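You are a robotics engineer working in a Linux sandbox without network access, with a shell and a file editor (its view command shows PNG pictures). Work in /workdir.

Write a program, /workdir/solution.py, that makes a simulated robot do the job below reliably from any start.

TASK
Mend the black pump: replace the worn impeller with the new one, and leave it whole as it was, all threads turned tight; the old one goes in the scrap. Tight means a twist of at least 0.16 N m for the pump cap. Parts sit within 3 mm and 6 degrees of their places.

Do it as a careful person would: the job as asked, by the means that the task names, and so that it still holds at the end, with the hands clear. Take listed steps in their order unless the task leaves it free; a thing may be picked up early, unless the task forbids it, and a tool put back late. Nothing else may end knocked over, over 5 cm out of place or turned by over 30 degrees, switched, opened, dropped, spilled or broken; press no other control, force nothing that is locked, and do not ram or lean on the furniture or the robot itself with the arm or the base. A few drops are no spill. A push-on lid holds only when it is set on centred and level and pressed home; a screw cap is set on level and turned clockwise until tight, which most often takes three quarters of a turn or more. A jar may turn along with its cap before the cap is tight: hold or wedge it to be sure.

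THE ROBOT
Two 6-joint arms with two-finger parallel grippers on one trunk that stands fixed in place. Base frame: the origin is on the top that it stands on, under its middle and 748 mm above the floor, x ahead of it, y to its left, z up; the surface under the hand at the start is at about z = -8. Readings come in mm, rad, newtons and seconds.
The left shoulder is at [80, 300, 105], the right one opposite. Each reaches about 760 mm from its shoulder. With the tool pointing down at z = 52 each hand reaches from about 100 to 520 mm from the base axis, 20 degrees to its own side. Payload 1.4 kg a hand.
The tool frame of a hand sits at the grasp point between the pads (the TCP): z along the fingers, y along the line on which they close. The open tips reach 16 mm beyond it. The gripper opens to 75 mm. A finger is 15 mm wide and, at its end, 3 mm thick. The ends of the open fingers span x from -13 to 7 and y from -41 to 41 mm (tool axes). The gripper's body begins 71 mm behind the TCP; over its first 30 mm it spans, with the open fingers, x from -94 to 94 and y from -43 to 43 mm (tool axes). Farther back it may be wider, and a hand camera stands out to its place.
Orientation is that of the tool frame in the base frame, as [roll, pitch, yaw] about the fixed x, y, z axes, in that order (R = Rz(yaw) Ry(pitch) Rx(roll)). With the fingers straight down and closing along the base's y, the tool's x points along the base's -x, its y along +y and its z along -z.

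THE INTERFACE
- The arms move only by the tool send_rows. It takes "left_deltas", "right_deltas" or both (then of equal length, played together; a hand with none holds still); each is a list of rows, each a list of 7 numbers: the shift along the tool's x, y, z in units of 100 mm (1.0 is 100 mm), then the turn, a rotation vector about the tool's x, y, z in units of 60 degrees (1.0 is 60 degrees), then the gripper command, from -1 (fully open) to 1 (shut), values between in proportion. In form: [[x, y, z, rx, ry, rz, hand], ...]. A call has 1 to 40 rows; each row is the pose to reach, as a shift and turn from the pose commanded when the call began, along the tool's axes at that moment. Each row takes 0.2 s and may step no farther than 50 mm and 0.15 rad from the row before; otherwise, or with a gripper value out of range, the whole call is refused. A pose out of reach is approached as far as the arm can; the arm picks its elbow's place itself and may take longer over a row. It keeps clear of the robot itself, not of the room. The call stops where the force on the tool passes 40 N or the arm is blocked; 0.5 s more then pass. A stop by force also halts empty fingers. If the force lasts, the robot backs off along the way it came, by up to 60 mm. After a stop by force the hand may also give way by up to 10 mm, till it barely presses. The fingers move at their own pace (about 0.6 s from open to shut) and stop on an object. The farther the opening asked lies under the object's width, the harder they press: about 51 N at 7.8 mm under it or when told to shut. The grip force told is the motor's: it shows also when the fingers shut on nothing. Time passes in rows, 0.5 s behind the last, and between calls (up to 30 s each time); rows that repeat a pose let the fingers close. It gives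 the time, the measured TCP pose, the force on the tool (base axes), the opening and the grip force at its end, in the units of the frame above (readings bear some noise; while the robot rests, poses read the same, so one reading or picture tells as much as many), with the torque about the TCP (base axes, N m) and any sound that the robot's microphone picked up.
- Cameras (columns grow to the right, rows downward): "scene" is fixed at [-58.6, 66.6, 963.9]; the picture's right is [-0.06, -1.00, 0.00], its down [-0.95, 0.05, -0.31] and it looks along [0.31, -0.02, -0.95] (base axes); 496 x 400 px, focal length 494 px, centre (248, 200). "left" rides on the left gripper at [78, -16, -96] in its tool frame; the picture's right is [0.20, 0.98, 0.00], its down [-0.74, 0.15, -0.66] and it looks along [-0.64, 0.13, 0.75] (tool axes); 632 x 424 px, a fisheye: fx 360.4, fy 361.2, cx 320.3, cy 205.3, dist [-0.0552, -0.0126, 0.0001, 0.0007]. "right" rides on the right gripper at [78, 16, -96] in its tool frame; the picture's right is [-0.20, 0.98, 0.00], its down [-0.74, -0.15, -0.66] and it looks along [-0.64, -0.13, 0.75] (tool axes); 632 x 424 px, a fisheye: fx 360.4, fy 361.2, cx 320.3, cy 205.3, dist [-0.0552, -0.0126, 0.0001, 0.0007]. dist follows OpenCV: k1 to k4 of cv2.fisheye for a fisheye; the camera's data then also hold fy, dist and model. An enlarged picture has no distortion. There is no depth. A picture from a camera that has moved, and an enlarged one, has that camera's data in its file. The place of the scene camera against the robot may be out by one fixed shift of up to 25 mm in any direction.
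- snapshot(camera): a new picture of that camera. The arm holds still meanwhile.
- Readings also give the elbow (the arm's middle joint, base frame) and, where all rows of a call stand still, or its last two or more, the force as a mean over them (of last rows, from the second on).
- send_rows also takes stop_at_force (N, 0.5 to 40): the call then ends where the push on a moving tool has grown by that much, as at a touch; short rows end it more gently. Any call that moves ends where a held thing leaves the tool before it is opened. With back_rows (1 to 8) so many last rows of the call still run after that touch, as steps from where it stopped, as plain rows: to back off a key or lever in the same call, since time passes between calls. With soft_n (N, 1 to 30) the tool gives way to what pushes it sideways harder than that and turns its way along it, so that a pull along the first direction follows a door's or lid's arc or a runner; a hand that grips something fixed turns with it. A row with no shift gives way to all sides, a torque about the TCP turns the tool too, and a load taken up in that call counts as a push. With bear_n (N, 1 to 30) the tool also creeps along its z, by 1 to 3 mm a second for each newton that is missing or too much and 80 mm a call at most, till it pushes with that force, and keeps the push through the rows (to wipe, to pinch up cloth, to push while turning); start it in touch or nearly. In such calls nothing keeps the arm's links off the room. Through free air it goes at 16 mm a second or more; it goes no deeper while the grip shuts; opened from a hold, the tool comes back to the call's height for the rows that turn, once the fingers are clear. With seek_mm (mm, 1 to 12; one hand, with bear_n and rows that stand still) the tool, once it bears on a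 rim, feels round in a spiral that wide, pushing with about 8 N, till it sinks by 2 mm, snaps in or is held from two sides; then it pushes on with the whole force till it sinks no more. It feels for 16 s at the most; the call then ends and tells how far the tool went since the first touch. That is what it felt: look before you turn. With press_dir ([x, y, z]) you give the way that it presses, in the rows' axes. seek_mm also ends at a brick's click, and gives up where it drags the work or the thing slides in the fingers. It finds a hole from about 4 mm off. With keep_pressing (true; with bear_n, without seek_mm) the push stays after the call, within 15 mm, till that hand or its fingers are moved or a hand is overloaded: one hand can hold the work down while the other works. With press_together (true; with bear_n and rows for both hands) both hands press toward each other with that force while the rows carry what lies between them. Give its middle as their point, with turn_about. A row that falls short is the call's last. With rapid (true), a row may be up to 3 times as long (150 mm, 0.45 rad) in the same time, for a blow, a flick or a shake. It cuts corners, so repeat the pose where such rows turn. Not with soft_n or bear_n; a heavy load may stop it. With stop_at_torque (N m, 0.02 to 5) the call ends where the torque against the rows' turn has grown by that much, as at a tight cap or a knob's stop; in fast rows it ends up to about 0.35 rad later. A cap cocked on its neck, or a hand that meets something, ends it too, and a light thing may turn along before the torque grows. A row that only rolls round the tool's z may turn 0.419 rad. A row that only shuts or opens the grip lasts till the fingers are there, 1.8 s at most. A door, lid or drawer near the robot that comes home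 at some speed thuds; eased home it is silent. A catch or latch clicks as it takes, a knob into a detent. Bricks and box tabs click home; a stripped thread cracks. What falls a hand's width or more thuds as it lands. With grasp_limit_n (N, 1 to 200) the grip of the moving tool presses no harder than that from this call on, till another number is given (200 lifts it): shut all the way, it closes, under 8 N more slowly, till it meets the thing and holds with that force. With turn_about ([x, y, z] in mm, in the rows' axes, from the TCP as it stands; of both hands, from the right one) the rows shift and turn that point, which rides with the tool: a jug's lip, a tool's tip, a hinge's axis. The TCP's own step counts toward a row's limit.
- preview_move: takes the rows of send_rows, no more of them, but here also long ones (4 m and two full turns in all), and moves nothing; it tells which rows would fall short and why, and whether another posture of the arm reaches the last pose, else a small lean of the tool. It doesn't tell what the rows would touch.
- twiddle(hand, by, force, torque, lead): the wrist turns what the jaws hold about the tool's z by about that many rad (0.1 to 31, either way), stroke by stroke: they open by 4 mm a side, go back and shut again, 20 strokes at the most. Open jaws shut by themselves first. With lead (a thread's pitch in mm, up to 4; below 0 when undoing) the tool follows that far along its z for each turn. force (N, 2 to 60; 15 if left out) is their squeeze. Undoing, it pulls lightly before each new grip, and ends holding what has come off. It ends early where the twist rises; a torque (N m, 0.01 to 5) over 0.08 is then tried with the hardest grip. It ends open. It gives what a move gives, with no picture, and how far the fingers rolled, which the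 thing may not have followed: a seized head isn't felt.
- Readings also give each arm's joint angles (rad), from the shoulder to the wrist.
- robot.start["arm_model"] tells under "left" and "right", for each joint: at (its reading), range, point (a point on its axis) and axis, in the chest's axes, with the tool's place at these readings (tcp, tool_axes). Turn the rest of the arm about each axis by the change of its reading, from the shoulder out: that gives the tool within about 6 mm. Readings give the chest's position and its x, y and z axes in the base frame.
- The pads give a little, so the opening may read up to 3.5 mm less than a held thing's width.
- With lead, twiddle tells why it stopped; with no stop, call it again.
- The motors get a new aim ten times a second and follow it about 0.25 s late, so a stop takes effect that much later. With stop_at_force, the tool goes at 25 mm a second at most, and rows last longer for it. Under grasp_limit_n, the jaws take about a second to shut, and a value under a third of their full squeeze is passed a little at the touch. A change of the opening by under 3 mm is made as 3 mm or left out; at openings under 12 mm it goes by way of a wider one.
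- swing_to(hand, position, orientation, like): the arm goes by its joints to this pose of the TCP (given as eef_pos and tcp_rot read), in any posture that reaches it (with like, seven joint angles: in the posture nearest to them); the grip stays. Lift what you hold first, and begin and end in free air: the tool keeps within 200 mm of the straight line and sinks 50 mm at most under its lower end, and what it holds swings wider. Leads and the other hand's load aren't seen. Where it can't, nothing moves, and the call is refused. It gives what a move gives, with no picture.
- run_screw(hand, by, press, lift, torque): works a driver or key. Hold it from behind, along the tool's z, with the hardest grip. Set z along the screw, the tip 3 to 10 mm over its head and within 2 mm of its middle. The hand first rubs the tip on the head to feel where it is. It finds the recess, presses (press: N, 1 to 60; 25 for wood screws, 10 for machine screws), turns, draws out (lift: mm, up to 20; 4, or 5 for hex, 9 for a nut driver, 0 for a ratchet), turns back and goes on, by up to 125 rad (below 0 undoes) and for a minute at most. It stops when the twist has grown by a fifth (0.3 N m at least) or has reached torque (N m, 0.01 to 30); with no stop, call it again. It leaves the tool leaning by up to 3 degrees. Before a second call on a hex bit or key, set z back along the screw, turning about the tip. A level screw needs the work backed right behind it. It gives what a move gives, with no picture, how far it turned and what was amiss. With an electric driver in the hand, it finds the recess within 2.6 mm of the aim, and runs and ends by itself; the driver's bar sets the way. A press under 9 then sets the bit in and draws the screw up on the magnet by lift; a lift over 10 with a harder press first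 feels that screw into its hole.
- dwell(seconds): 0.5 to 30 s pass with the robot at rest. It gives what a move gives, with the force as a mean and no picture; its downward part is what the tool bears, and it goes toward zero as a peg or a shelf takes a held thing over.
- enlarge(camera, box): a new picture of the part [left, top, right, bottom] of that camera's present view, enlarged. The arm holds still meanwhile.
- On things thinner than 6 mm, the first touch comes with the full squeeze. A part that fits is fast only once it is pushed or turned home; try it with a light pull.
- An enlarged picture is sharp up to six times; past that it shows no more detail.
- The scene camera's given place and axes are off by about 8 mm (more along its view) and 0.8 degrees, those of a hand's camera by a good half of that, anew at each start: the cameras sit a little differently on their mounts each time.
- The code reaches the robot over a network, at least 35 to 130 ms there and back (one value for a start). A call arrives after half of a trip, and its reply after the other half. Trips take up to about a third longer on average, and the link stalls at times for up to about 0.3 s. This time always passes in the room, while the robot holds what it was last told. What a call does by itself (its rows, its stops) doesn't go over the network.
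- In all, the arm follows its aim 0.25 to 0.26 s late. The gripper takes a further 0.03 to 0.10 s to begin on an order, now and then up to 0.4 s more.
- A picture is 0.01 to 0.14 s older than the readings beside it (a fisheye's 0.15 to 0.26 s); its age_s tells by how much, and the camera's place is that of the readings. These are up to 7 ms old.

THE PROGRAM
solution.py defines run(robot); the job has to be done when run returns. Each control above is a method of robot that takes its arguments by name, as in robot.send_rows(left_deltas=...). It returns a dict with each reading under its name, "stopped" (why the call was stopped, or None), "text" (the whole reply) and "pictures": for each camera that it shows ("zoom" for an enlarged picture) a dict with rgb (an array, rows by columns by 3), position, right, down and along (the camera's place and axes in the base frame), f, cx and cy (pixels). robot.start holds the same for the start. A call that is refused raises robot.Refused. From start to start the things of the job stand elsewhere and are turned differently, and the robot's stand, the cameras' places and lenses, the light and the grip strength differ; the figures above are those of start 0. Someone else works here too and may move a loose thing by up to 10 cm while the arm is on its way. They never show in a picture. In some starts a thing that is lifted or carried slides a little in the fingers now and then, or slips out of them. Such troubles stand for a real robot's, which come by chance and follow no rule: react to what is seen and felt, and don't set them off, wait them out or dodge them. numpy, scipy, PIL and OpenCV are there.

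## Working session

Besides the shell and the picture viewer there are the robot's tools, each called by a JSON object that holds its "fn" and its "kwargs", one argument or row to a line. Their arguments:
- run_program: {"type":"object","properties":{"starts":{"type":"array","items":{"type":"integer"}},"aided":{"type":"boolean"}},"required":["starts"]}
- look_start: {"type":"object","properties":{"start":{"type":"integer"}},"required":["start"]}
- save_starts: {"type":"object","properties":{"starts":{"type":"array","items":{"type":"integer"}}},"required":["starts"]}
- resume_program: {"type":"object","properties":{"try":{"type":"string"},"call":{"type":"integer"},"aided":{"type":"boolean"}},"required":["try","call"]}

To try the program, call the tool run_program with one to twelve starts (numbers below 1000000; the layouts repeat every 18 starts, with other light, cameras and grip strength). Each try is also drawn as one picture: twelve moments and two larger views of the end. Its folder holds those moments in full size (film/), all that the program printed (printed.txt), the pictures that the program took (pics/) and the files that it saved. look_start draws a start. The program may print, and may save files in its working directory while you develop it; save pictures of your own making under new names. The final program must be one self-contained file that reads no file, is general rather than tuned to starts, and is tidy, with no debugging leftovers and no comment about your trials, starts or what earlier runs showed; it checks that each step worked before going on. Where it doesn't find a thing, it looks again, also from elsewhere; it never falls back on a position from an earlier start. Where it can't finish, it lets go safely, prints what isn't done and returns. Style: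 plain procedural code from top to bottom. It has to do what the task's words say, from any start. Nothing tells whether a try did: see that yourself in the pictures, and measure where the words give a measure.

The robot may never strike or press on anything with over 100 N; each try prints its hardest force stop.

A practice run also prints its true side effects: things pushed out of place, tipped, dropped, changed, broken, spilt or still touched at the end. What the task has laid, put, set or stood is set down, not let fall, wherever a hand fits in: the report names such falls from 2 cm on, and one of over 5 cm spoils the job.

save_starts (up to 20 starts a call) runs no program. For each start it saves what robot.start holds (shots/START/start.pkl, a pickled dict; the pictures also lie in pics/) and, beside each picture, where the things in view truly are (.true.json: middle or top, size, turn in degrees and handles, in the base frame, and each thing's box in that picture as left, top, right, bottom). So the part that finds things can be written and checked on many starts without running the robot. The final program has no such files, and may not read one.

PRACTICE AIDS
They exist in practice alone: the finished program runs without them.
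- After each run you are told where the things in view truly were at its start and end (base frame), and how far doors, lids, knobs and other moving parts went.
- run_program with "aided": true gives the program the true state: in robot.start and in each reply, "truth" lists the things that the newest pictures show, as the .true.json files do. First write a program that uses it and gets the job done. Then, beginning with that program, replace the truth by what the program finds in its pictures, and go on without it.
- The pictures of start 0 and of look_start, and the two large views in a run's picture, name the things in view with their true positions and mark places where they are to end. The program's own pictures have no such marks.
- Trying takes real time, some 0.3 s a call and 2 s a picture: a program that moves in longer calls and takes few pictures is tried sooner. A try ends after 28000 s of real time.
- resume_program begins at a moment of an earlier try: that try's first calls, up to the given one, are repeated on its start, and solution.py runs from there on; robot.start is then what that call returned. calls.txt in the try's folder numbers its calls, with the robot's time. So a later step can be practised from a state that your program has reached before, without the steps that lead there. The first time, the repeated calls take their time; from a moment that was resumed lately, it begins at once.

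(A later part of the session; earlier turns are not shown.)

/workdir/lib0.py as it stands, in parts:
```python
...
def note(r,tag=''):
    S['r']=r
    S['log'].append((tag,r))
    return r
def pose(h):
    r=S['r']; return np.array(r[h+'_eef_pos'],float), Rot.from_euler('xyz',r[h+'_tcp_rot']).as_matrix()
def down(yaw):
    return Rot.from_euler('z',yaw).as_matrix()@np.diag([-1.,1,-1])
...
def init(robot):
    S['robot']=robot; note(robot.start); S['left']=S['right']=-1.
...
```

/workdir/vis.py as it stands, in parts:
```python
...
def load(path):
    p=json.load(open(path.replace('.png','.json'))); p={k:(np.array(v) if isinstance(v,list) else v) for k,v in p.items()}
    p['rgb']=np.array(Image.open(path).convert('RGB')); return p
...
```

View /workdir/pics/m.png

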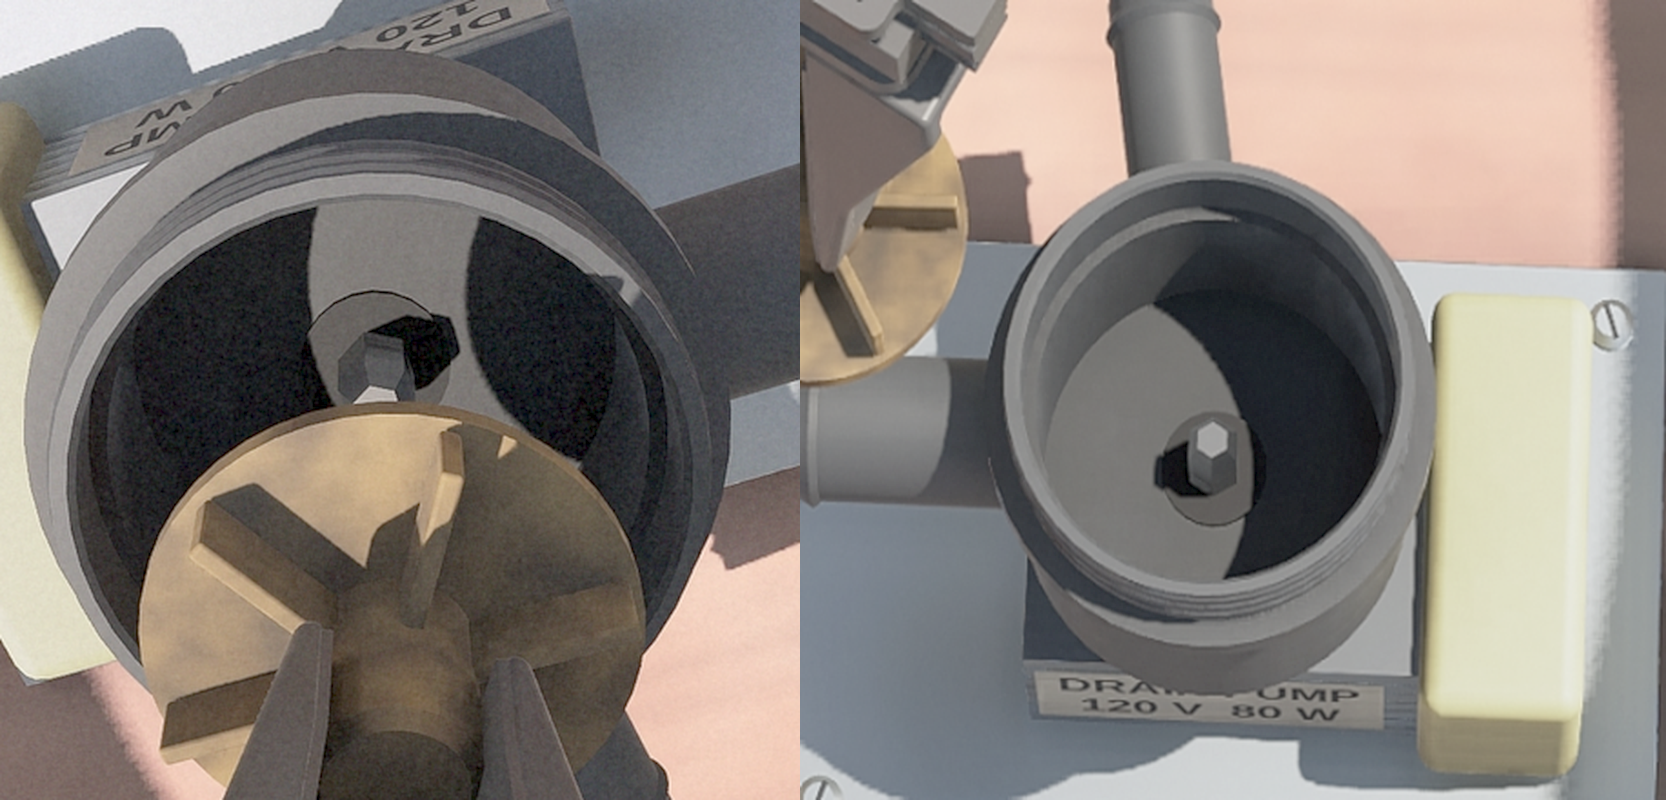

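```bash
cd /workdir; cat > kin.py <<'E'
import numpy as np
from scipy.spatial.transform import Rotation as Rot
J6=[0,1,3,4,5,6]
def rv(w):
    a=np.linalg.norm(w)
    if a<1e-12: return np.eye(3)
    x,y,z=np.asarray(w)/a; K=np.array([[0,-z,y],[z,0,-x],[-y,x,0]])
    return np.eye(3)+np.sin(a)*K+(1-np.cos(a))*K@K
def mk(start,h):
    m=start['arm_model'][h]
    ax=np.array(m['axis'],float)[J6]; ax/=np.linalg.norm(ax,axis=1)[:,None]
    u,_,vt=np.linalg.svd(np.array(m['tool_axes']).T)
    c=np.array([0,0,105.])
    return dict(at=np.array(m['at'])[J6],lim=np.array(m['range'])[J6],pt=np.array(m['point'])[J6]+c,ax=ax,tcp=np.array(m['tcp'])+c,R=u@vt)
def fk(m,q):
    R=np.eye(3);t=np.zeros(3);A=[];P=[]
    for a,p,d in zip(m['ax'],m['pt'],q-m['at']):
        A.append(R@a);P.append(R@p+t)
        Q=rv(a*d); t=t+R@(p-Q@p); R=R@Q
    p=R@m['tcp']+t; A=np.array(A)
    return p,R@m['R'],np.vstack([np.cross(A,p-np.array(P)).T,A.T])
def ik(m,p,R,q):
    q=np.array(q,float)
    for _ in range(30):
        p0,R0,J=fk(m,q); e=np.r_[p-p0,Rot.from_matrix(R@R0.T).as_rotvec()]
        if np.abs(e).max()<1e-6: break
        q+=np.linalg.solve(J,e)
    return q
E
cat > t.py <<'E'
from kin import *; import pickle
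np.set_printoptions(precision=3,suppress=True,linewidth=200)
st=pickle.load(open('shots/0/start.pkl','rb')); m=mk(st,'left')
for run in ('004_start0','008_start0'):
  L=pickle.load(open(f'runs/{run}/log.pkl','rb'))
  for t,r in L[::7]:
    if 'time_s' not in r: continue
    q=np.array(r['left_joint angles'])[J6]; p,R,J=fk(m,q)
    Rm=Rot.from_euler('xyz',r['left_tcp_rot']).as_matrix()
    print(p-r['left_eef_pos'],Rot.from_matrix(R@Rm.T).as_rotvec(),r['chest position'])
E
python3 t.py
cat > e5.py <<'E'
def run(robot):
    init(robot); h='left'
    m=mk(robot.start,h)
    r=note(robot.swing_to(hand=h,position=[290,200,130],orientation=[np.pi,0,np.pi])); print(r['text'])
    qc=ik(m,np.array([290,200,130.]),down(0),m['at'])
    out=[]
    def step(q1,n=1,hold=0):
        nonlocal qc
        p0,R0,_=fk(m,qc); rows=[]
        for k in range(1,n+1):
            p,R,_=fk(m,qc+(q1-qc)*k/n)
            rows.append(list(R0.T@(p-p0)/100)+list(Rot.from_matrix(R0.T@R).as_rotvec()/(np.pi/3))+[-1])
        r=note(robot.send_rows(left_deltas=rows+[rows[-1]]*hold)); qc=q1.copy()
        rec(r)
    def rec(r):
        q=ik(m,*pose(h),qc); J=fk(m,q)[2]
        tau=J.T@np.r_[np.array(r[h+'_wrist_force'])/1000,r[h+'_wrist_torque']]
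        out.append(np.r_[r['time_s'],qc,q,tau])
    q0=qc.copy()
    sg=np.array([1,1,-1,1,1,1])
    for a in list(np.arange(0,0.061,0.01))+['w']+list(np.arange(0.055,-0.061,-0.005))+['w']+list(np.arange(-0.05,0.061,0.01)):
        if a=='w':
            for k in range(3): rec(note(robot.dwell(seconds=2)))
        else: step(q0+a*sg)
    for a in (-0.1,0.1,-0.1,0.1):
        step(q0+a*sg,n=5); step(qc.copy())
    np.save('out.npy',np.array(out))
E
cat lib0.py kin.py e5.py > solution.py
```

```text
[-0.137 -0.356 -0.061] [-0.001  0.002  0.   ] [0.4, -0.0, 105.0]
[-0.335  0.116 -0.1  ] [ 0.001  0.001 -0.002] [0.4, -0.0, 105.0]
[0.515 0.191 0.518] [-0.    -0.     0.001] [0.4, -0.0, 105.0]
[0.226 0.251 0.193] [0.001 0.002 0.002] [0.4, -0.0, 105.0]
[0.091 0.054 0.195] [-0.001  0.001 -0.   ] [0.4, -0.0, 105.0]
[-0.108 -0.015 -0.005] [-0.001 -0.001  0.001] [0.4, -0.0, 105.0]
[-0.178  0.363  0.236] [ 0.    -0.     0.001] [0.4, -0.0, 105.0]
[ 0.442 -0.049  0.255] [-0.002 -0.003  0.001] [0.4, -0.0, 105.0]
[ 0.134 -0.412 -0.092] [-0.     0.001  0.001] [0.4, -0.0, 105.0]
[-0.342  0.56  -0.01 ] [0.001 0.001 0.   ] [0.4, -0.0, 105.0]
[-0.097 -0.149 -0.272] [ 0.001 -0.    -0.   ] [0.4, -0.0, 105.0]
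[-0.169  0.256 -0.123] [-0.001  0.001  0.001] [0.4, -0.0, 105.0]
[ 0.153 -0.185  0.007] [ 0.    -0.     0.001] [0.4, -0.0, 105.0]
[0.448 0.4   0.145] [-0.001 -0.001  0.001] [0.4, -0.0, 105.0]
[-0.133  0.419  0.037] [0.002 0.001 0.001] [0.4, -0.0, 105.0]
```

{"fn": "run_program", "kwargs": {
  "starts": [0,1,11,13]
}}

```text
start 0: the program ran to its end; ended at 66 s after 58 calls; force stops 0; side effects: none; picture: runs/009_start0/film.png
truly, at the start (base frame, mm): new impeller middle [253.0, -163.0, 4.0], turned 133.0 degrees; pump cap middle [287.0, 86.0, 86.0], turned -56.0 degrees; scrap tray top [191.0, 251.0, -4.0], turned -117.0 degrees; scrap middle [191.0, 251.0, 5.0], turned -117.0 degrees; leaflet middle [571.0, 74.0, 125.0], turned -102.0 degrees
truly, at the end (base frame, mm): new impeller middle [253.0, -163.0, 4.0], turned 133.0 degrees; pump cap middle [287.0, 86.0, 86.0], turned -56.0 degrees; scrap tray top [191.0, 251.0, -4.0], turned -117.0 degrees; scrap middle [191.0, 251.0, 5.0], turned -117.0 degrees; leaflet middle [571.0, 74.0, 125.0], turned -102.0 degrees
time_s: 1.1
left_eef_pos: [290.9, 200.7, 133.5]
left_tcp_rot: [-3.131, -0.003, 3.109]
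left_wrist_force: [2.0, -0.4, 3.2]
left_wrist_torque: [-0.02, 0.05, -0.09]
left_finger_gap: 75.0
left_grip_force: 0.1
left_joint angles: [0.346, 0.079, 0.0, 1.712, 1.351, 1.56, 0.312]
left_elbow: [97.8, 286.1, 368.0]
right_eef_pos: [397.6, -294.1, 121.3]
right_tcp_rot: [3.129, -0.022, 3.138]
right_wrist_force: [-0.3, 0.2, -0.6]
right_wrist_torque: [0.05, -0.01, 0.01]
right_finger_gap: 75.0
right_grip_force: 0.1
right_joint angles: [0.009, 0.452, 0.0, 1.286, 1.424, 1.557, 0.012]
right_elbow: [194.9, -299.0, 342.0]
chest position: [0.4, -0.0, 105.0]
chest axes: [[1.0, 0.0, 0.0], [0.0, 1.0, 0.0], [0.0, 0.0, 1.0]]

start 1: the program ran to its end; ended at 61 s after 58 calls; force stops 0; side effects: none; picture: runs/009_start1/film.png
truly, at the start (base frame, mm): new impeller middle [366.0, -184.0, 11.0], turned -179.0 degrees; pump cap middle [285.0, 82.0, 94.0], turned 67.0 degrees; scrap tray top [316.0, 327.0, 3.0], turned -80.0 degrees; scrap middle [316.0, 327.0, 12.0], turned -80.0 degrees; leaflet middle [543.0, 134.0, 132.0], turned -88.0 degrees
truly, at the end (base frame, mm): new impeller middle [366.0, -184.0, 11.0], turned -179.0 degrees; pump cap middle [285.0, 82.0, 94.0], turned 67.0 degrees; scrap tray top [316.0, 327.0, 3.0], turned -80.0 degrees; scrap middle [316.0, 327.0, 12.0], turned -80.0 degrees; leaflet middle [543.0, 134.0, 132.0], turned -88.0 degrees
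time_s: 1.1
left_eef_pos: [290.4, 200.1, 133.6]
left_tcp_rot: [-3.133, -0.007, 3.109]
left_wrist_force: [2.0, -0.6, 2.2]
left_wrist_torque: [-0.01, 0.05, -0.07]
left_finger_gap: 74.9
left_grip_force: 0.1
left_joint angles: [0.347, 0.08, 0.0, 1.71, 1.354, 1.56, 0.314]
left_elbow: [99.0, 286.0, 367.9]
right_eef_pos: [397.6, -294.7, 121.9]
right_tcp_rot: [3.133, -0.023, 3.14]
right_wrist_force: [-0.5, 0.3, -0.9]
right_wrist_torque: [0.03, 0.01, 0.0]
right_finger_gap: 74.9
right_grip_force: 0.0
right_joint angles: [0.01, 0.452, 0.0, 1.285, 1.428, 1.562, 0.012]
right_elbow: [195.1, -299.0, 341.9]
chest position: [0.2, 0.1, 104.8]
chest axes: [[1.0, 0.0, 0.0], [0.0, 1.0, 0.0], [0.0, 0.0, 1.0]]

start 11: the program ran to its end; ended at 60 s after 58 calls; force stops 0; side effects: none; picture: runs/009_start11/film.png
truly, at the start (base frame, mm): new impeller middle [340.0, -76.0, 4.0], turned 152.0 degrees; pump cap middle [313.0, 73.0, 87.0], turned 123.0 degrees; scrap tray top [205.0, 211.0, -4.0], turned -101.0 degrees; scrap middle [205.0, 211.0, 5.0], turned -101.0 degrees; leaflet middle [590.0, -62.0, 125.0], turned -114.0 degrees
truly, at the end (base frame, mm): new impeller middle [340.0, -76.0, 4.0], turned 152.0 degrees; pump cap middle [313.0, 73.0, 87.0], turned 123.0 degrees; scrap tray top [205.0, 211.0, -4.0], turned -101.0 degrees; scrap middle [205.0, 211.0, 5.0], turned -101.0 degrees; leaflet middle [590.0, -62.0, 125.0], turned -114.0 degrees
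time_s: 1.1
left_eef_pos: [290.2, 199.2, 133.6]
left_tcp_rot: [-3.13, -0.004, 3.105]
left_wrist_force: [2.8, -0.5, 1.9]
left_wrist_torque: [-0.09, 0.06, -0.06]
left_finger_gap: 75.0
left_grip_force: 0.0
left_joint angles: [0.351, 0.077, 0.0, 1.712, 1.353, 1.559, 0.316]
left_elbow: [97.9, 286.0, 368.0]
right_eef_pos: [387.9, -220.3, 124.5]
right_tcp_rot: [3.131, -0.015, -3.136]
right_wrist_force: [0.1, 1.0, 1.0]
right_wrist_torque: [0.0, 0.03, -0.01]
right_finger_gap: 75.0
right_grip_force: 0.1
right_joint angles: [0.206, 0.438, 0.0, 1.293, 1.422, 1.559, 0.201]
right_elbow: [189.1, -273.0, 343.9]
chest position: [-0.0, 0.0, 105.0]
chest axes: [[1.0, 0.0, 0.0], [0.0, 1.0, 0.0], [0.0, 0.0, 1.0]]

start 13: the program ran to its end; ended at 63 s after 58 calls; force stops 0; side effects: none; picture: runs/009_start13/film.png
truly, at the start (base frame, mm): new impeller middle [225.0, -121.0, 3.0], turned 110.0 degrees; pump cap middle [298.0, 73.0, 86.0], turned 128.0 degrees; scrap tray top [263.0, 357.0, -5.0], turned -77.0 degrees; leaflet middle [516.0, 184.0, 124.0], turned -105.0 degrees; scrap middle [263.0, 357.0, 4.0], turned -77.0 degrees
truly, at the end (base frame, mm): new impeller middle [225.0, -121.0, 3.0], turned 110.0 degrees; pump cap middle [298.0, 73.0, 86.0], turned 128.0 degrees; scrap tray top [263.0, 357.0, -5.0], turned -77.0 degrees; scrap middle [263.0, 357.0, 4.0], turned -77.0 degrees; leaflet middle [516.0, 184.0, 124.0], turned -105.0 degrees
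time_s: 1.1
left_eef_pos: [291.6, 199.5, 133.5]
left_tcp_rot: [-3.128, 0.002, 3.108]
left_wrist_force: [1.8, -0.7, 1.9]
left_wrist_torque: [-0.03, 0.04, -0.04]
left_finger_gap: 75.0
left_grip_force: 0.1
left_joint angles: [0.347, 0.077, 0.0, 1.712, 1.347, 1.559, 0.312]
left_elbow: [98.1, 286.0, 368.0]
right_eef_pos: [398.1, -293.6, 121.2]
right_tcp_rot: [3.129, -0.021, 3.136]
right_wrist_force: [-0.2, -0.8, 0.6]
right_wrist_torque: [-0.02, -0.03, 0.0]
right_finger_gap: 75.0
right_grip_force: 0.0
right_joint angles: [0.01, 0.452, 0.0, 1.286, 1.424, 1.559, 0.017]
right_elbow: [195.0, -299.2, 342.1]
chest position: [-0.2, -0.1, 105.0]
chest axes: [[1.0, 0.0, 0.0], [0.0, 1.0, 0.0], [0.0, 0.0, 1.0]]
```

```bash
cd /workdir; ls runs; python3 -c "import matplotlib; print(matplotlib.__version__)"; python3 - <<'E'
import numpy as np,glob
np.set_printoptions(precision=0,suppress=True,linewidth=200)
fs=sorted(glob.glob('runs/*/out.npy'))
o=np.load(fs[0]); 
for r in o: print('%5.1f'%r[0],'%4.0f'%((r[1]-o[0,1])*1000),(r[1:7]-r[7:13])*1000,(r[7:13]-o[0,1:7])*1000,r[13:]*100)
for f in fs[1:]:
    o=np.load(f); e=(o[:,1:7]-o[:,7:13])*1000
    print(f,e[6],e[33],e[48],e[-3],e[-1])
E
```

```text
002_start1
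003_start2
004_start0
005_start0
006_start0
007_start0
008_start0
009_start0
009_start1
009_start11
009_start13
  2.0    0 [  2.  -3.  12. -11.  10.  11.] [ -2.   3. -12.  11. -10. -11.] [-13. -36. -89. -40.   6.  -8.]
  2.9   10 [10.  6.  4. -3. 13. 16.] [  0.   4. -14.  13.  -3.  -6.] [-16. -39. -52.  -4.   6. -10.]
  3.8   20 [ 7. 15. -6.  5. 11.  9.] [ 13.   5. -14.  15.   9.  11.] [-12.  -9.  68.  64.  10. -15.]
  4.6   30 [  9.  13. -14.   9.  11.  14.] [ 21.  17. -16.  21.  19.  16.] [ -8.  26. 128.  86.  10. -15.]
  5.7   40 [  8.  18. -20.  12.  15.  15.] [ 32.  22. -20.  28.  25.  25.] [-30.  45. 166.  99.  24. -21.]
  6.5   50 [  7.  15. -19.  11.  12.  14.] [ 43.  35. -31.  39.  38.  36.] [  0.  40. 157.  99.   6. -15.]
  7.4   60 [  6.  11. -11.   7.  10.  14.] [ 54.  49. -49.  53.  50.  46.] [ -7.  40. 164. 102.   6. -13.]
 10.1   60 [  6.  13. -13.   7.   9.  11.] [ 54.  47. -47.  53.  51.  49.] [-35.  -1.  46.  41.  24. -17.]
 12.7   60 [  6.  13. -13.   7.   9.  11.] [ 54.  47. -47.  53.  51.  49.] [-26.   8.  58.  38.  19. -14.]
 15.4   60 [  6.  13. -13.   7.   9.  11.] [ 54.  47. -47.  53.  51.  49.] [-27.  11.  63.  43.  21. -12.]
 16.2   55 [ 1.  8. -8.  2.  4.  6.] [ 54.  47. -47.  53.  51.  49.] [ -5.  26. 135.  93.   9. -13.]
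 17.1   50 [-2.  2. -2. -3.  0.  2.] [ 52.  48. -48.  53.  50.  48.] [ 1. 24. 28.  0. -0. -4.]
 18.0   45 [-4. -2.  2. -6. -4. -3.] [ 49.  47. -47.  51.  49.  48.] [-12. -21. -61. -29.   8.   2.]
 18.9   40 [ -8.  -8.   7. -10.  -9.  -7.] [ 48.  48. -47.  50.  49.  47.] [ 14. -26. -77. -40. -11.   8.]
 19.7   35 [-12. -12.  11. -11. -10. -12.] [ 47.  47. -46.  46.  45.  47.] [ 27. -31. -98. -53. -17.  10.]
 20.6   30 [-12. -17.  17. -12. -11. -16.] [ 42.  47. -47.  42.  41.  46.] [  26.  -32. -109.  -62.  -20.   17.]
 21.4   25 [-10. -22.  12. -13. -10. -16.] [ 35.  47. -37.  38.  35.  41.] [  49.  -10. -137. -110.  -34.   18.]
 22.3   20 [-11. -23.  13. -11. -11. -15.] [ 31.  43. -33.  31.  31.  35.] [  -3.  -33. -145.  -92.   -2.   12.]
 23.1   15 [-11. -25.  17. -12. -10. -17.] [ 26.  40. -32.  27.  25.  32.] [  15.  -33. -136.  -86.  -15.   17.]
 24.0   10 [-13. -21.  14. -12. -14. -15.] [ 23.  31. -24.  22.  24.  25.] [  19.  -26. -134.  -91.  -18.   15.]
 24.9    5 [ -5. -20.  11.  -8. -11. -11.] [ 10.  25. -16.  13.  16.  16.] [   9.  -52. -183. -112.  -15.   19.]
 25.7    0 [-11. -26.  17. -12. -15. -15.] [ 11.  26. -17.  12.  15.  15.] [ -17.   -2. -142. -121.    7.   15.]
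 26.6   -5 [ -9. -20.  12. -11. -11. -15.] [ 4. 15. -7.  6.  6. 10.] [  41.  -33. -155. -102.  -32.   22.]
 27.5  -10 [-14. -25.  17. -14. -15. -17.] [ 4. 15. -7.  4.  5.  7.] [   9.  -22. -136.  -91.   -6.   11.]
 28.4  -15 [ -9. -23.  16. -11. -10. -13.] [-6.  8. -1. -4. -5. -2.] [  -2.  -58. -173.  -92.   -7.   15.]
 29.2  -20 [-13. -22.  17. -14. -11. -15.] [-7.  2.  3. -6. -9. -5.] [  28.  -28. -148.  -98.  -27.   19.]
 30.1  -25 [-12. -19.  10. -11. -15. -18.] [-13.  -6.  15. -14. -10.  -7.] [  15.  -22. -114.  -76.  -13.   10.]
 31.0  -30 [-14. -22.  11. -10. -15. -18.] [-16.  -8.  19. -20. -15. -12.] [  10.  -40. -157.  -94.  -17.   13.]
 31.8  -35 [-15. -25.  15. -13. -15. -18.] [-20. -10.  20. -22. -20. -17.] [  21.  -30. -174. -126.  -21.   23.]
 32.8  -40 [-10. -26.  19. -13. -10. -11.] [-30. -14.  21. -27. -30. -29.] [  13.  -31. -152. -101.  -19.   20.]
 33.6  -45 [-11. -22.  15. -14. -12. -16.] [-34. -23.  30. -31. -33. -29.] [   1.  -25. -115.  -72.   -7.   10.]
 34.5  -50 [-14. -24.  19. -16. -13. -14.] [-36. -26.  31. -34. -37. -36.] [  16.  -24. -143. -100.  -16.   15.]
 35.4  -55 [-14. -22.  18. -16. -15. -14.] [-41. -33.  37. -39. -40. -41.] [  15.  -44. -153.  -88.  -16.   14.]
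 36.2  -60 [-15. -21.  13. -12. -14. -17.] [-45. -39.  47. -48. -46. -43.] [   2.  -42. -159.  -96.  -10.   14.]
 38.9  -60 [-11. -19.  11. -10. -11. -15.] [-49. -41.  49. -50. -49. -45.] [  -9.   -7. -135. -107.   -2.   11.]
 41.6  -60 [-11. -19.  11. -10. -11. -15.] [-49. -41.  49. -50. -49. -45.] [  15.  -30. -132.  -84.  -17.   17.]
 44.3  -60 [-11. -19.  11. -10. -11. -15.] [-49. -41.  49. -50. -49. -45.] [  43.  -23. -139.  -96.  -34.   20.]
 45.2  -50 [-2. -9.  0.  0. -1. -4.] [-48. -41.  50. -50. -49. -46.] [ -2. -13. -43. -27.   0.   0.]
 46.0  -40 [ 4. -2. -7.  7.  8.  6.] [-44. -38.  47. -47. -48. -46.] [-34.  11.  72.  51.  23. -16.]
 46.9  -30 [  6.   9. -18.  16.   9.  13.] [-36. -39.  48. -46. -39. -43.] [ -8.  30. 107.  61.  15. -11.]
 47.9  -20 [ 10.  16. -19.  16.  12.  11.] [-30. -36.  39. -36. -32. -31.] [-16.  38. 162. 100.  23. -15.]
 49.0  -10 [  5.  18. -19.  13.   9.   9.] [-15. -28.  29. -23. -19. -19.] [-19.  35. 150.  93.  19. -18.]
 49.8    0 [  8.  17. -19.  14.  12.  11.] [ -8. -17.  19. -14. -12. -11.] [-15.  45. 164.  99.  18. -19.]
 50.7   10 [  6.  15. -15.  12.   9.  13.] [ 4. -5.  5. -2.  1. -3.] [-33.  55. 169.  94.  35. -24.]
 51.6   20 [ 3. 10. -9.  7.  8. 10.] [ 17.  10. -11.  13.  12.  10.] [-12.  22. 111.  68.  10. -12.]
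 52.5   30 [ 10.  19. -18.  12.  13.  14.] [ 20.  11. -12.  18.  17.  16.] [-30.  42. 166.  99.  27. -22.]
 53.4   40 [  4.  16. -17.  11.  11.   7.] [ 36.  24. -23.  29.  29.  33.] [ -5.  40. 153.  86.   9. -14.]
 54.3   50 [  5.  14. -17.  11.  10.  10.] [ 45.  36. -33.  39.  40.  40.] [-31.  60. 184. 104.  24. -24.]
 55.2   60 [  9.  20. -17.  11.  15.  15.] [ 51.  40. -43.  49.  45.  45.] [ 10.  47. 175. 104.  -1. -15.]
 56.9 -100 [-14. -23.  16. -18. -20. -27.] [-86. -77.  84. -82. -80. -73.] [  -5.   -4. -106.  -86.   -4.   15.]
 57.8 -100 [-13. -20.  14. -10. -13. -18.] [-87. -80.  86. -90. -87. -82.] [  29.  -39. -165. -104.  -29.   20.]
 59.5  100 [  4.  17. -23.  24.  18.  16.] [ 96.  83. -77.  76.  82.  84.] [-46.  30. 127.  79.  35. -22.]
 60.3  100 [  5.  17. -23.  17.  11.   9.] [ 95.  83. -77.  83.  89.  91.] [-47.  39. 169. 106.  34. -24.]
 62.0 -100 [-12. -13.  11. -19. -21. -23.] [-88. -87.  89. -81. -79. -77.] [  11.   -8. -117.  -90.  -13.   17.]
 62.9 -100 [-13. -14.  11. -11. -13. -17.] [-87. -86.  89. -89. -87. -83.] [ 29. -26. -97. -54. -25.  19.]
 64.5  100 [  4.  12. -11.  16.  19.  18.] [ 96.  88. -89.  84.  81.  82.] [ 14.  37. 149.  97.  -4. -13.]
 65.4  100 [ 4. 10. -9.  7. 10.  8.] [ 96.  90. -91.  93.  90.  92.] [-38.  39. 143.  83.  26. -19.]
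runs/009_start1/out.npy [  5.  19. -19.  13.  12.  13.] [-11. -19.  12. -10. -15. -17.] [  5.  19. -22.  15.  14.   9.] [-13. -17.  17. -14. -17. -19.] [  2.  10. -11.  11.  12.   7.]
runs/009_start11/out.npy [  1.  17. -23.  13.  12.  12.] [-13. -21.  18. -14. -16. -16.] [  1.  10. -14.  10.  13.   7.] [-10. -16.  13.  -9. -16. -16.] [  2.  13. -18.  12.  13.   8.]
runs/009_start13/out.npy [  9.  13. -15.   8.  17.  15.] [-10. -18.  15. -14. -15. -15.] [  4.  14. -20.  12.  17.  12.] [ -9. -11.  10.  -9. -16. -13.] [  4.  10. -13.   7.  12.  10.]Traceback (most recent call last):
  File "<string>", line 1, in <module>
    import matplotlib; print(matplotlib.__version__)
    ^^^^^^^^^^^^^^^^^
ModuleNotFoundError: No module named 'matplotlib'
```

```bash
cd /workdir; cat > e6.py <<'E'
def run(robot):
    init(robot); h='left'
    m=mk(robot.start,h)
    D=np.array([10,19,16,12,12,13])*1e-3
    r=note(robot.swing_to(hand=h,position=[290,200,130],orientation=[np.pi,0,np.pi]))
    qc=ik(m,np.array([290,200,130.]),down(0),m['at'])
    def play(Q):
        nonlocal qc
        p0,R0,_=fk(m,qc); rows=[]
        for q in Q:
            p,R,_=fk(m,q)
            rows.append(list(R0.T@(p-p0)/100)+list(Rot.from_matrix(R0.T@R).as_rotvec()/(np.pi/3))+[-1])
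        r=note(robot.send_rows(left_deltas=rows)); qc=Q[-1].copy()
        return ik(m,*pose(h),qc)
    rng=np.random.default_rng(0)
    sg=np.array([1,1,-1,1,1,1]); sg2=np.array([1,1,-1,-1,-1,1])
    base=ik(m,np.array([290,200,110.]),down(0),qc)
    res={}
    for name,amps,rep,s in (('a',np.linspace(2,.6,8),1,sg),('b',np.linspace(2.4,.6,14),1,sg),('c',np.linspace(1.8,.6,8),2,sg),('d',np.linspace(2,.6,8),1,sg2),('e',np.linspace(1.6,.8,5),1,sg)):
        E=[]
        for k in range(12):
            qt=base+rng.uniform(-.03,.03,6)
            Q=[(qc+qt)/2,qt]+[qt+(-1)**(i+k)*a*D*s for i,a in enumerate(amps) for _ in range(rep)]+[qt]
            q=play(Q); E.append(np.r_[(q-qt)*1000,fk(m,q)[0]-fk(m,qt)[0]])
        E=np.array(E); print(name,'mean',E.mean(0).round(1),'sd',E.std(0).round(1))
    for name,gain in (('ff1',1.0),('ff.85',.85)):
        E=[];s=qc-q
        for k in range(20):
            qt=base+rng.uniform(-.03,.03,6); row=[]
            for it in range(4):
                e=qt-q; mv=np.abs(e)>0.0015
                s=qc-q
                if it==0: tgt=qt+np.sign(e)*D*gain
                else: tgt=np.where(mv,np.where(np.sign(e)*s>0.5*D,qc+e,qt+np.sign(e)*D*gain),qc)
                q=play([(qc+tgt)/2,tgt] if it==0 else [tgt]); row.append(np.r_[(q-qt)*1000,fk(m,q)[0]-fk(m,qt)[0]])
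            E.append(row)
        E=np.array(E)
        for it in range(4): print(name,it,'mean',E[:,it].mean(0).round(1),'sd',E[:,it].std(0).round(1))
E
cat lib0.py kin.py e6.py > solution.py
```

```text
(no output)
```

{"fn": "run_program", "kwargs": {
  "starts": [0],
  "aided": true
}}

```text
start 0: the program ran to its end; ended at 350 s after 221 calls; force stops 0; side effects: none; picture: runs/010_start0/film.png
truly, at the start (base frame, mm): new impeller middle [253.0, -163.0, 4.0], turned 133.0 degrees; pump cap middle [287.0, 86.0, 86.0], turned -56.0 degrees; scrap tray top [191.0, 251.0, -4.0], turned -117.0 degrees; scrap middle [191.0, 251.0, 5.0], turned -117.0 degrees; leaflet middle [571.0, 74.0, 125.0], turned -102.0 degrees
truly, at the end (base frame, mm): new impeller middle [253.0, -163.0, 4.0], turned 133.0 degrees; pump cap middle [287.0, 86.0, 86.0], turned -56.0 degrees; scrap tray top [191.0, 251.0, -4.0], turned -117.0 degrees; scrap middle [191.0, 251.0, 5.0], turned -117.0 degrees; leaflet middle [571.0, 74.0, 125.0], turned -102.0 degrees
a mean [ 1.   2.8  1.   1.5  0.5  0.6 -0.6  0.  -0.8] sd [1.8 4.3 3.9 3.9 2.4 2.8 1.1 0.6 0.4]
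b mean [ 0.6  2.   3.6 -0.7  1.5  0.8 -0.7  0.3 -1.3] sd [1.2 3.2 2.5 1.7 1.2 2.6 0.5 0.4 0.5]
c mean [ 2.   0.5  5.3 -1.3  2.2  1.3 -1.1  0.2 -1.3] sd [1.5 1.4 1.3 1.3 0.9 1.5 0.4 0.4 0.3]
d mean [ 1.5  2.5  3.5  0.3  0.7  1.8 -1.   0.  -1.3] sd [2.4 5.2 6.  2.8 3.5 3.7 1.2 1.2 0.6]
e mean [ 1.8  1.3  3.1  0.5  1.1  1.1 -0.9  0.  -1. ] sd [2.4 6.1 4.  5.7 4.3 4.9 1.1 1.  1.5]
ff1 0 mean [ 2.   1.7  1.2  1.2  0.9  2.9 -0.7 -0.2 -0.6] sd [3.8 4.6 4.2 3.5 2.9 2.6 1.  1.3 1.2]
ff1 1 mean [-1.2  2.4  0.1 -1.4 -1.  -0.9  0.4  0.  -0.6] sd [2.5 3.1 5.4 4.1 4.  3.1 1.3 0.9 1. ]
ff1 2 mean [ 0.6 -1.1  0.2 -0.7 -0.2 -1.7  0.  -0.1  0.2] sd [2.9 2.8 3.2 3.4 2.2 2.7 1.  0.6 1.1]
ff1 3 mean [ 0.3  1.3  0.4  1.6  1.8  1.  -0.4  0.4 -0.3] sd [3.4 3.2 4.1 3.6 2.9 3.  0.8 0.9 1.1]
ff.85 0 mean [-1.2  3.1  0.5  1.5 -0.  -0.1 -0.3  0.4 -0.8] sd [2.5 3.1 3.  3.5 2.5 3.5 0.9 0.9 0.7]
ff.85 1 mean [ 0.4  1.5 -0.  -0.   0.6 -0.6  0.   0.  -0.3] sd [2.1 2.3 2.4 3.2 3.7 2.6 1.  0.8 0.6]
ff.85 2 mean [-0.7 -1.1  1.  -0.5  0.1 -0.2 -0.1  0.2  0. ] sd [2.6 3.  2.9 2.1 1.5 2.  0.8 0.6 0.7]
ff.85 3 mean [ 0.5  0.8  1.4  0.1  0.1 -1.  -0.4  0.1 -0.5] sd [2.4 2.5 2.8 2.7 2.3 1.8 0.7 0.7 0.7]
```

```bash
cd /workdir; mkdir -p src
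cat > src/00_head.py <<'E'
"""Replace the worn impeller of the drain pump.

Lengths are in mm, angles in rad. A pose is a pair (position, rotation matrix).
"""
from types import SimpleNamespace

import cv2
import numpy as np
from scipy.spatial.transform import Rotation

UP = np.array([0.0, 0.0, 1.0])


class Trouble(Exception):
    """A step could not be done."""


def unit(v):
    return v / (np.linalg.norm(v, axis=-1, keepdims=True) + 1e-12)


def turn(vector):
    """Rotation matrix of a rotation vector."""
    return cv2.Rodrigues(np.asarray(vector, float))[0]


def turn_vector(matrix):
    return Rotation.from_matrix(matrix).as_rotvec()


def about_z(angle):
    c, s = np.cos(angle), np.sin(angle)
    return np.array([[c, -s, 0], [s, c, 0], [0, 0, 1.0]])


def turn_between(a, b):
    """The shortest rotation that takes direction a to direction b."""
    axis = np.cross(a, b)
    return turn(unit(axis) * np.arctan2(np.linalg.norm(axis), a @ b))


def nearest_rotation(matrix):
    u, _, vt = np.linalg.svd(matrix)
    return u @ vt


def wrap(angle, period=2 * np.pi):
    return (angle + period / 2) % period - period / 2


def heading(rotation):
    """Turn about the vertical of something that stands about upright."""
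    level = turn_between(rotation[:, 2], UP) @ rotation
    return np.arctan2(level[1, 0], level[0, 0])


def compose(a, b):
    return a[0] + a[1] @ b[0], a[1] @ b[1]


def inverse(a):
    return -a[1].T @ a[0], a[1].T


def upright(x, y, z, yaw=0.0):
    return np.array([x, y, z], float), about_z(yaw)


E
cat > src/10_arm.py <<'E'
# ---------------------------------------------------------------- arms

JOINTS = [0, 1, 3, 4, 5, 6]
FRICTION_LAG = np.array([8.5, 16.0, 13.5, 10.0, 10.0, 11.0]) * 1e-3
POINTING_DOWN = np.diag([-1.0, 1.0, -1.0])
LIMIT_MARGIN = 0.045


def make_arm(robot, side):
    model = robot.start["arm_model"][side]
    chest = np.array(robot.start["chest position"], float)
    arm = SimpleNamespace(
        robot=robot, side=side, reading=robot.start, opening=75.0,
        zero=np.array(model["at"])[JOINTS], limits=np.array(model["range"])[JOINTS],
        points=np.array(model["point"])[JOINTS] + chest, axes=unit(np.array(model["axis"], float)[JOINTS]),
        tool=(np.array(model["tcp"]) + chest, nearest_rotation(np.array(model["tool_axes"]).T)),
        mount_shift=np.zeros(3), held=None)
    arm.base = arm.points[0, :2]
    arm.aim = joints_of(arm)
    return arm


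def reading(arm, name):
    return arm.reading[arm.side + "_" + name]


def tool_pose(arm):
    return np.array(reading(arm, "eef_pos"), float), Rotation.from_euler("xyz", reading(arm, "tcp_rot")).as_matrix()


def forward(arm, q):
    """Tool pose, Jacobian and joint places at joint angles q."""
    rotation, shift, axes, points = np.eye(3), np.zeros(3), [], []
    for axis, point, change in zip(arm.axes, arm.points, q - arm.zero):
        axes.append(rotation @ axis)
        points.append(rotation @ point + shift)
        step = turn(axis * change)
        shift, rotation = shift + rotation @ (point - step @ point), rotation @ step
    pose = compose((shift, rotation), arm.tool)
    axes, points = np.array(axes), np.array(points)
    return pose, np.vstack([np.cross(axes, pose[0] - points).T, axes.T]), points


def solve_joints(arm, pose, q):
    """Joint angles for a tool pose, followed from q; None if the arm is too short."""
    q = np.array(q, float)
    for _ in range(40):
        now, jacobian, _ = forward(arm, q)
        error = np.r_[pose[0] - now[0], turn_vector(pose[1] @ now[1].T)]
        if np.abs(error[:3]).max() < 0.01 and np.abs(error[3:]).max() < 1e-4:
            return q
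        step = np.linalg.lstsq(jacobian, error, rcond=None)[0]
        q += step * min(1.0, 0.4 / np.abs(step).max())
    return None


def joints_of(arm):
    q = np.array(reading(arm, "joint angles"))[JOINTS]
    solved = solve_joints(arm, tool_pose(arm), q)
    return q if solved is None else solved


def within_limits(arm, q):
    return q is not None and bool(np.all((q > arm.limits[:, 0] + LIMIT_MARGIN) & (q < arm.limits[:, 1] - LIMIT_MARGIN)))


def bearing(arm, position):
    offset = position[:2] - arm.base
    return np.arctan2(offset[1], offset[0])


def posture_for(arm, pose):
    """Elbow-up joint angles for a pose with the fingers about downward; None if out of reach."""
    direction = bearing(arm, pose[0])
    roll = wrap(heading(pose[1] @ POINTING_DOWN) - direction)
    sign = arm.axes[0, 2]
    q = solve_joints(arm, pose, [sign * direction, 0.5, 1.4, 1.2, np.pi / 2, -sign * roll])
    return q if within_limits(arm, q) else None


def send(arm, aims, **options):
    """Plays joint aims as rows and keeps track of the aim that is left standing."""
    start = forward(arm, arm.aim)[0]
    command = 1 - 2 * arm.opening / 75
    poses = [forward(arm, q)[0] for q in aims]
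    rows = []
    for pose in poses:
        shift, rotation = compose(inverse(start), pose)
        rows.append([*(shift / 100), *(turn_vector(rotation) / (np.pi / 3)), command])
    arm.reading = arm.robot.send_rows(**{arm.side + "_deltas": rows}, **options)
    cut_short = bool(arm.reading["stopped"]) or "out of reach" in arm.reading["text"]
    if cut_short or "bear_n" in options or "soft_n" in options:
        arm.aim = joints_of(arm)
    else:
        arm.aim = np.array(aims[-1])
    return not cut_short


def follow(arm, path, free=True, **options):
    """Follows a joint path, leading each joint by the lag that its friction causes."""
    before = joints_of(arm)
    lead, last, aims = arm.aim - before, before, [arm.aim]
    for q in path:
        moving = np.abs(q - last) > 1e-3
        lead = np.where(moving, np.sign(q - last) * FRICTION_LAG, np.clip(lead, -FRICTION_LAG, FRICTION_LAG))
        last = np.where(moving, q, last)
        previous, aim = aims[-1], q + lead
        shift, rotation = compose(inverse(forward(arm, previous)[0]), forward(arm, aim)[0])
        parts = int(max(np.linalg.norm(shift) / 42, np.linalg.norm(turn_vector(rotation)) / 0.135)) + 1
        aims += [previous + (aim - previous) * k / parts for k in range(1, parts + 1)]
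    for first in range(1, len(aims), 18):
        if not send(arm, aims[first:first + 18], **options):
            return False
    if free:
        after = joints_of(arm)
        slid = (after - before) * np.sign(lead) > 0.006
        arm.aim = arm.aim - 0.4 * slid * (arm.aim - after - lead)
    return True


def line_path(arm, pose, step=20.0):
    """Joint path of a straight move to a pose nearby; None if it leaves the arm's reach."""
    start, q = tool_pose(arm), joints_of(arm)
    spin = turn_vector(pose[1] @ start[1].T)
    count = int(max(np.linalg.norm(pose[0] - start[0]) / step, np.linalg.norm(spin) / 0.09)) + 1
    path = []
    for part in np.arange(1, count + 1) / count:
        q = solve_joints(arm, (start[0] + part * (pose[0] - start[0]), turn(part * spin) @ start[1]), q)
        if q is None:
            return None
        path.append(np.clip(q, arm.limits[:, 0] + 0.02, arm.limits[:, 1] - 0.02))
    return path


def move_straight(arm, pose, step=20.0, **options):
    path = line_path(arm, pose, step)
    if path is None:
        raise Trouble(f"the {arm.side} arm cannot reach far enough")
    return follow(arm, path, **options)


def settle(arm, pose, within=0.8, tries=5):
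    """Moves to a pose nearby and corrects until the readings agree with it."""
    for _ in range(tries):
        now = tool_pose(arm)
        if np.linalg.norm(now[0] - pose[0]) < within and np.linalg.norm(turn_vector(now[1].T @ pose[1])) < 0.012 * within + 0.004:
            return
        move_straight(arm, pose)


def set_opening(arm, opening):
    """Opens or shuts the fingers and returns the gap that they come to."""
    arm.opening = opening
    send(arm, [arm.aim] * 2)
    return reading(arm, "finger_gap")


E
cat > src/dev.py <<'E'
# ---- development helpers
import pickle
np.set_printoptions(precision=1,suppress=True,linewidth=200)
LOG=[]
def truth(r,name):
    for t in r.get('truth',[]):
        if t['name']==name: return t
def show(arm,tag='',*names):
    r=arm.reading; p,R=tool_pose(arm); g=lambda n:reading(arm,n)
    s=f"{tag:8s} t={r['time_s']:.0f} p={p} z={R[:2,2]*57.3} yaw={np.degrees(heading(R@POINTING_DOWN)):.1f} F={g('wrist_force')} Tz={g('wrist_torque')[2]} gap={g('finger_gap')} {(r['stopped'] or '')[:90]}"
    for n in names:
        t=truth(r,n)
        if t: s+=f" | {n} {t['centre']} {t['yaw']} {t['tilt']}"
    if 'out of reach' in r['text']: s+=' OUT OF REACH'
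    print(s)
def shot(arm,box=None,tag='',camera=None):
    c=camera or arm.side
    r=arm.robot.enlarge(camera=c,box=box) if box else arm.robot.snapshot(camera=c)
    p=list(r['pictures'].values())[0]
    LOG.append(dict(tag=tag,pic=p,side=arm.side,camera=c,tool=tool_pose(arm),q=joints_of(arm),gap=reading(arm,'finger_gap'),truth=r.get('truth')))
    return p
def dump(): pickle.dump(LOG,open('log.pkl','wb'))
def swing(arm,q1,step=0.09):
    q=joints_of(arm); n=int(np.abs(q1-q).max()/step)+1
    return follow(arm,[q+(q1-q)*k/n for k in range(1,n+1)])
def hover(arm,pos,roll,lean=0):
    b=bearing(arm,pos)
    for l in np.arange(lean,1.2,0.02):
        pose=(np.array(pos,float),about_z(b)@turn([0,-l,0])@about_z(roll)@POINTING_DOWN)
        q=posture_for(arm,pose)
        if q is not None: return pose,q
E
cat > e7.py <<'E'
def run(robot):
    c=np.array(truth(robot.start,'pump cap')['centre']); table=truth(robot.start,'leaflet')['foot_top_z'][0]
    arm=make_arm(robot,'left' if c[1]>0 else 'right')
    p=tool_pose(arm)[0]; d=unit(p[:2]-arm.base)
    swing(arm,hover(arm,np.r_[arm.base+d*230,170],0)[1]); show(arm,'back')
    ZB=[130,0,510,255]
    for roll in (0,0.9,1.8,0.5,-0.9,-1.8,-0.4):
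        pose,q=hover(arm,np.r_[c[:2],table+146],roll)
        swing(arm,q); show(arm,'hover'); settle(arm,pose); show(arm,'settled')
        shot(arm,ZB,'cap')
    for g in (75,40,20,12,0):
        set_opening(arm,g); shot(arm,[170,90,480,298],'fing')
    shot(arm,None,'fing')
    pic=robot.start['pictures']['scene']; v=c-[0,0,45]-pic['position']; z=v@pic['along']
    u0=pic['cx']+pic['f']*(v@pic['right'])/z; v0=pic['cy']+pic['f']*(v@pic['down'])/z; s=pic['f']/z*130
    p=tool_pose(arm)[0]; d=unit(p[:2]-arm.base)
    swing(arm,hover(arm,np.r_[arm.base+d*150,170],0)[1]); shot(arm,None,'back')
    swing(arm,hover(arm,np.r_[arm.base+[150,np.sign(c[1])*80],170],0)[1]); 
    shot(arm,[int(x) for x in (u0-s,v0-s*.8,u0+s,v0+s*.8)],'scene','scene')
    dump()
E
cat src/00_head.py src/10_arm.py src/dev.py e7.py > solution.py
```

```text
(no output)
```

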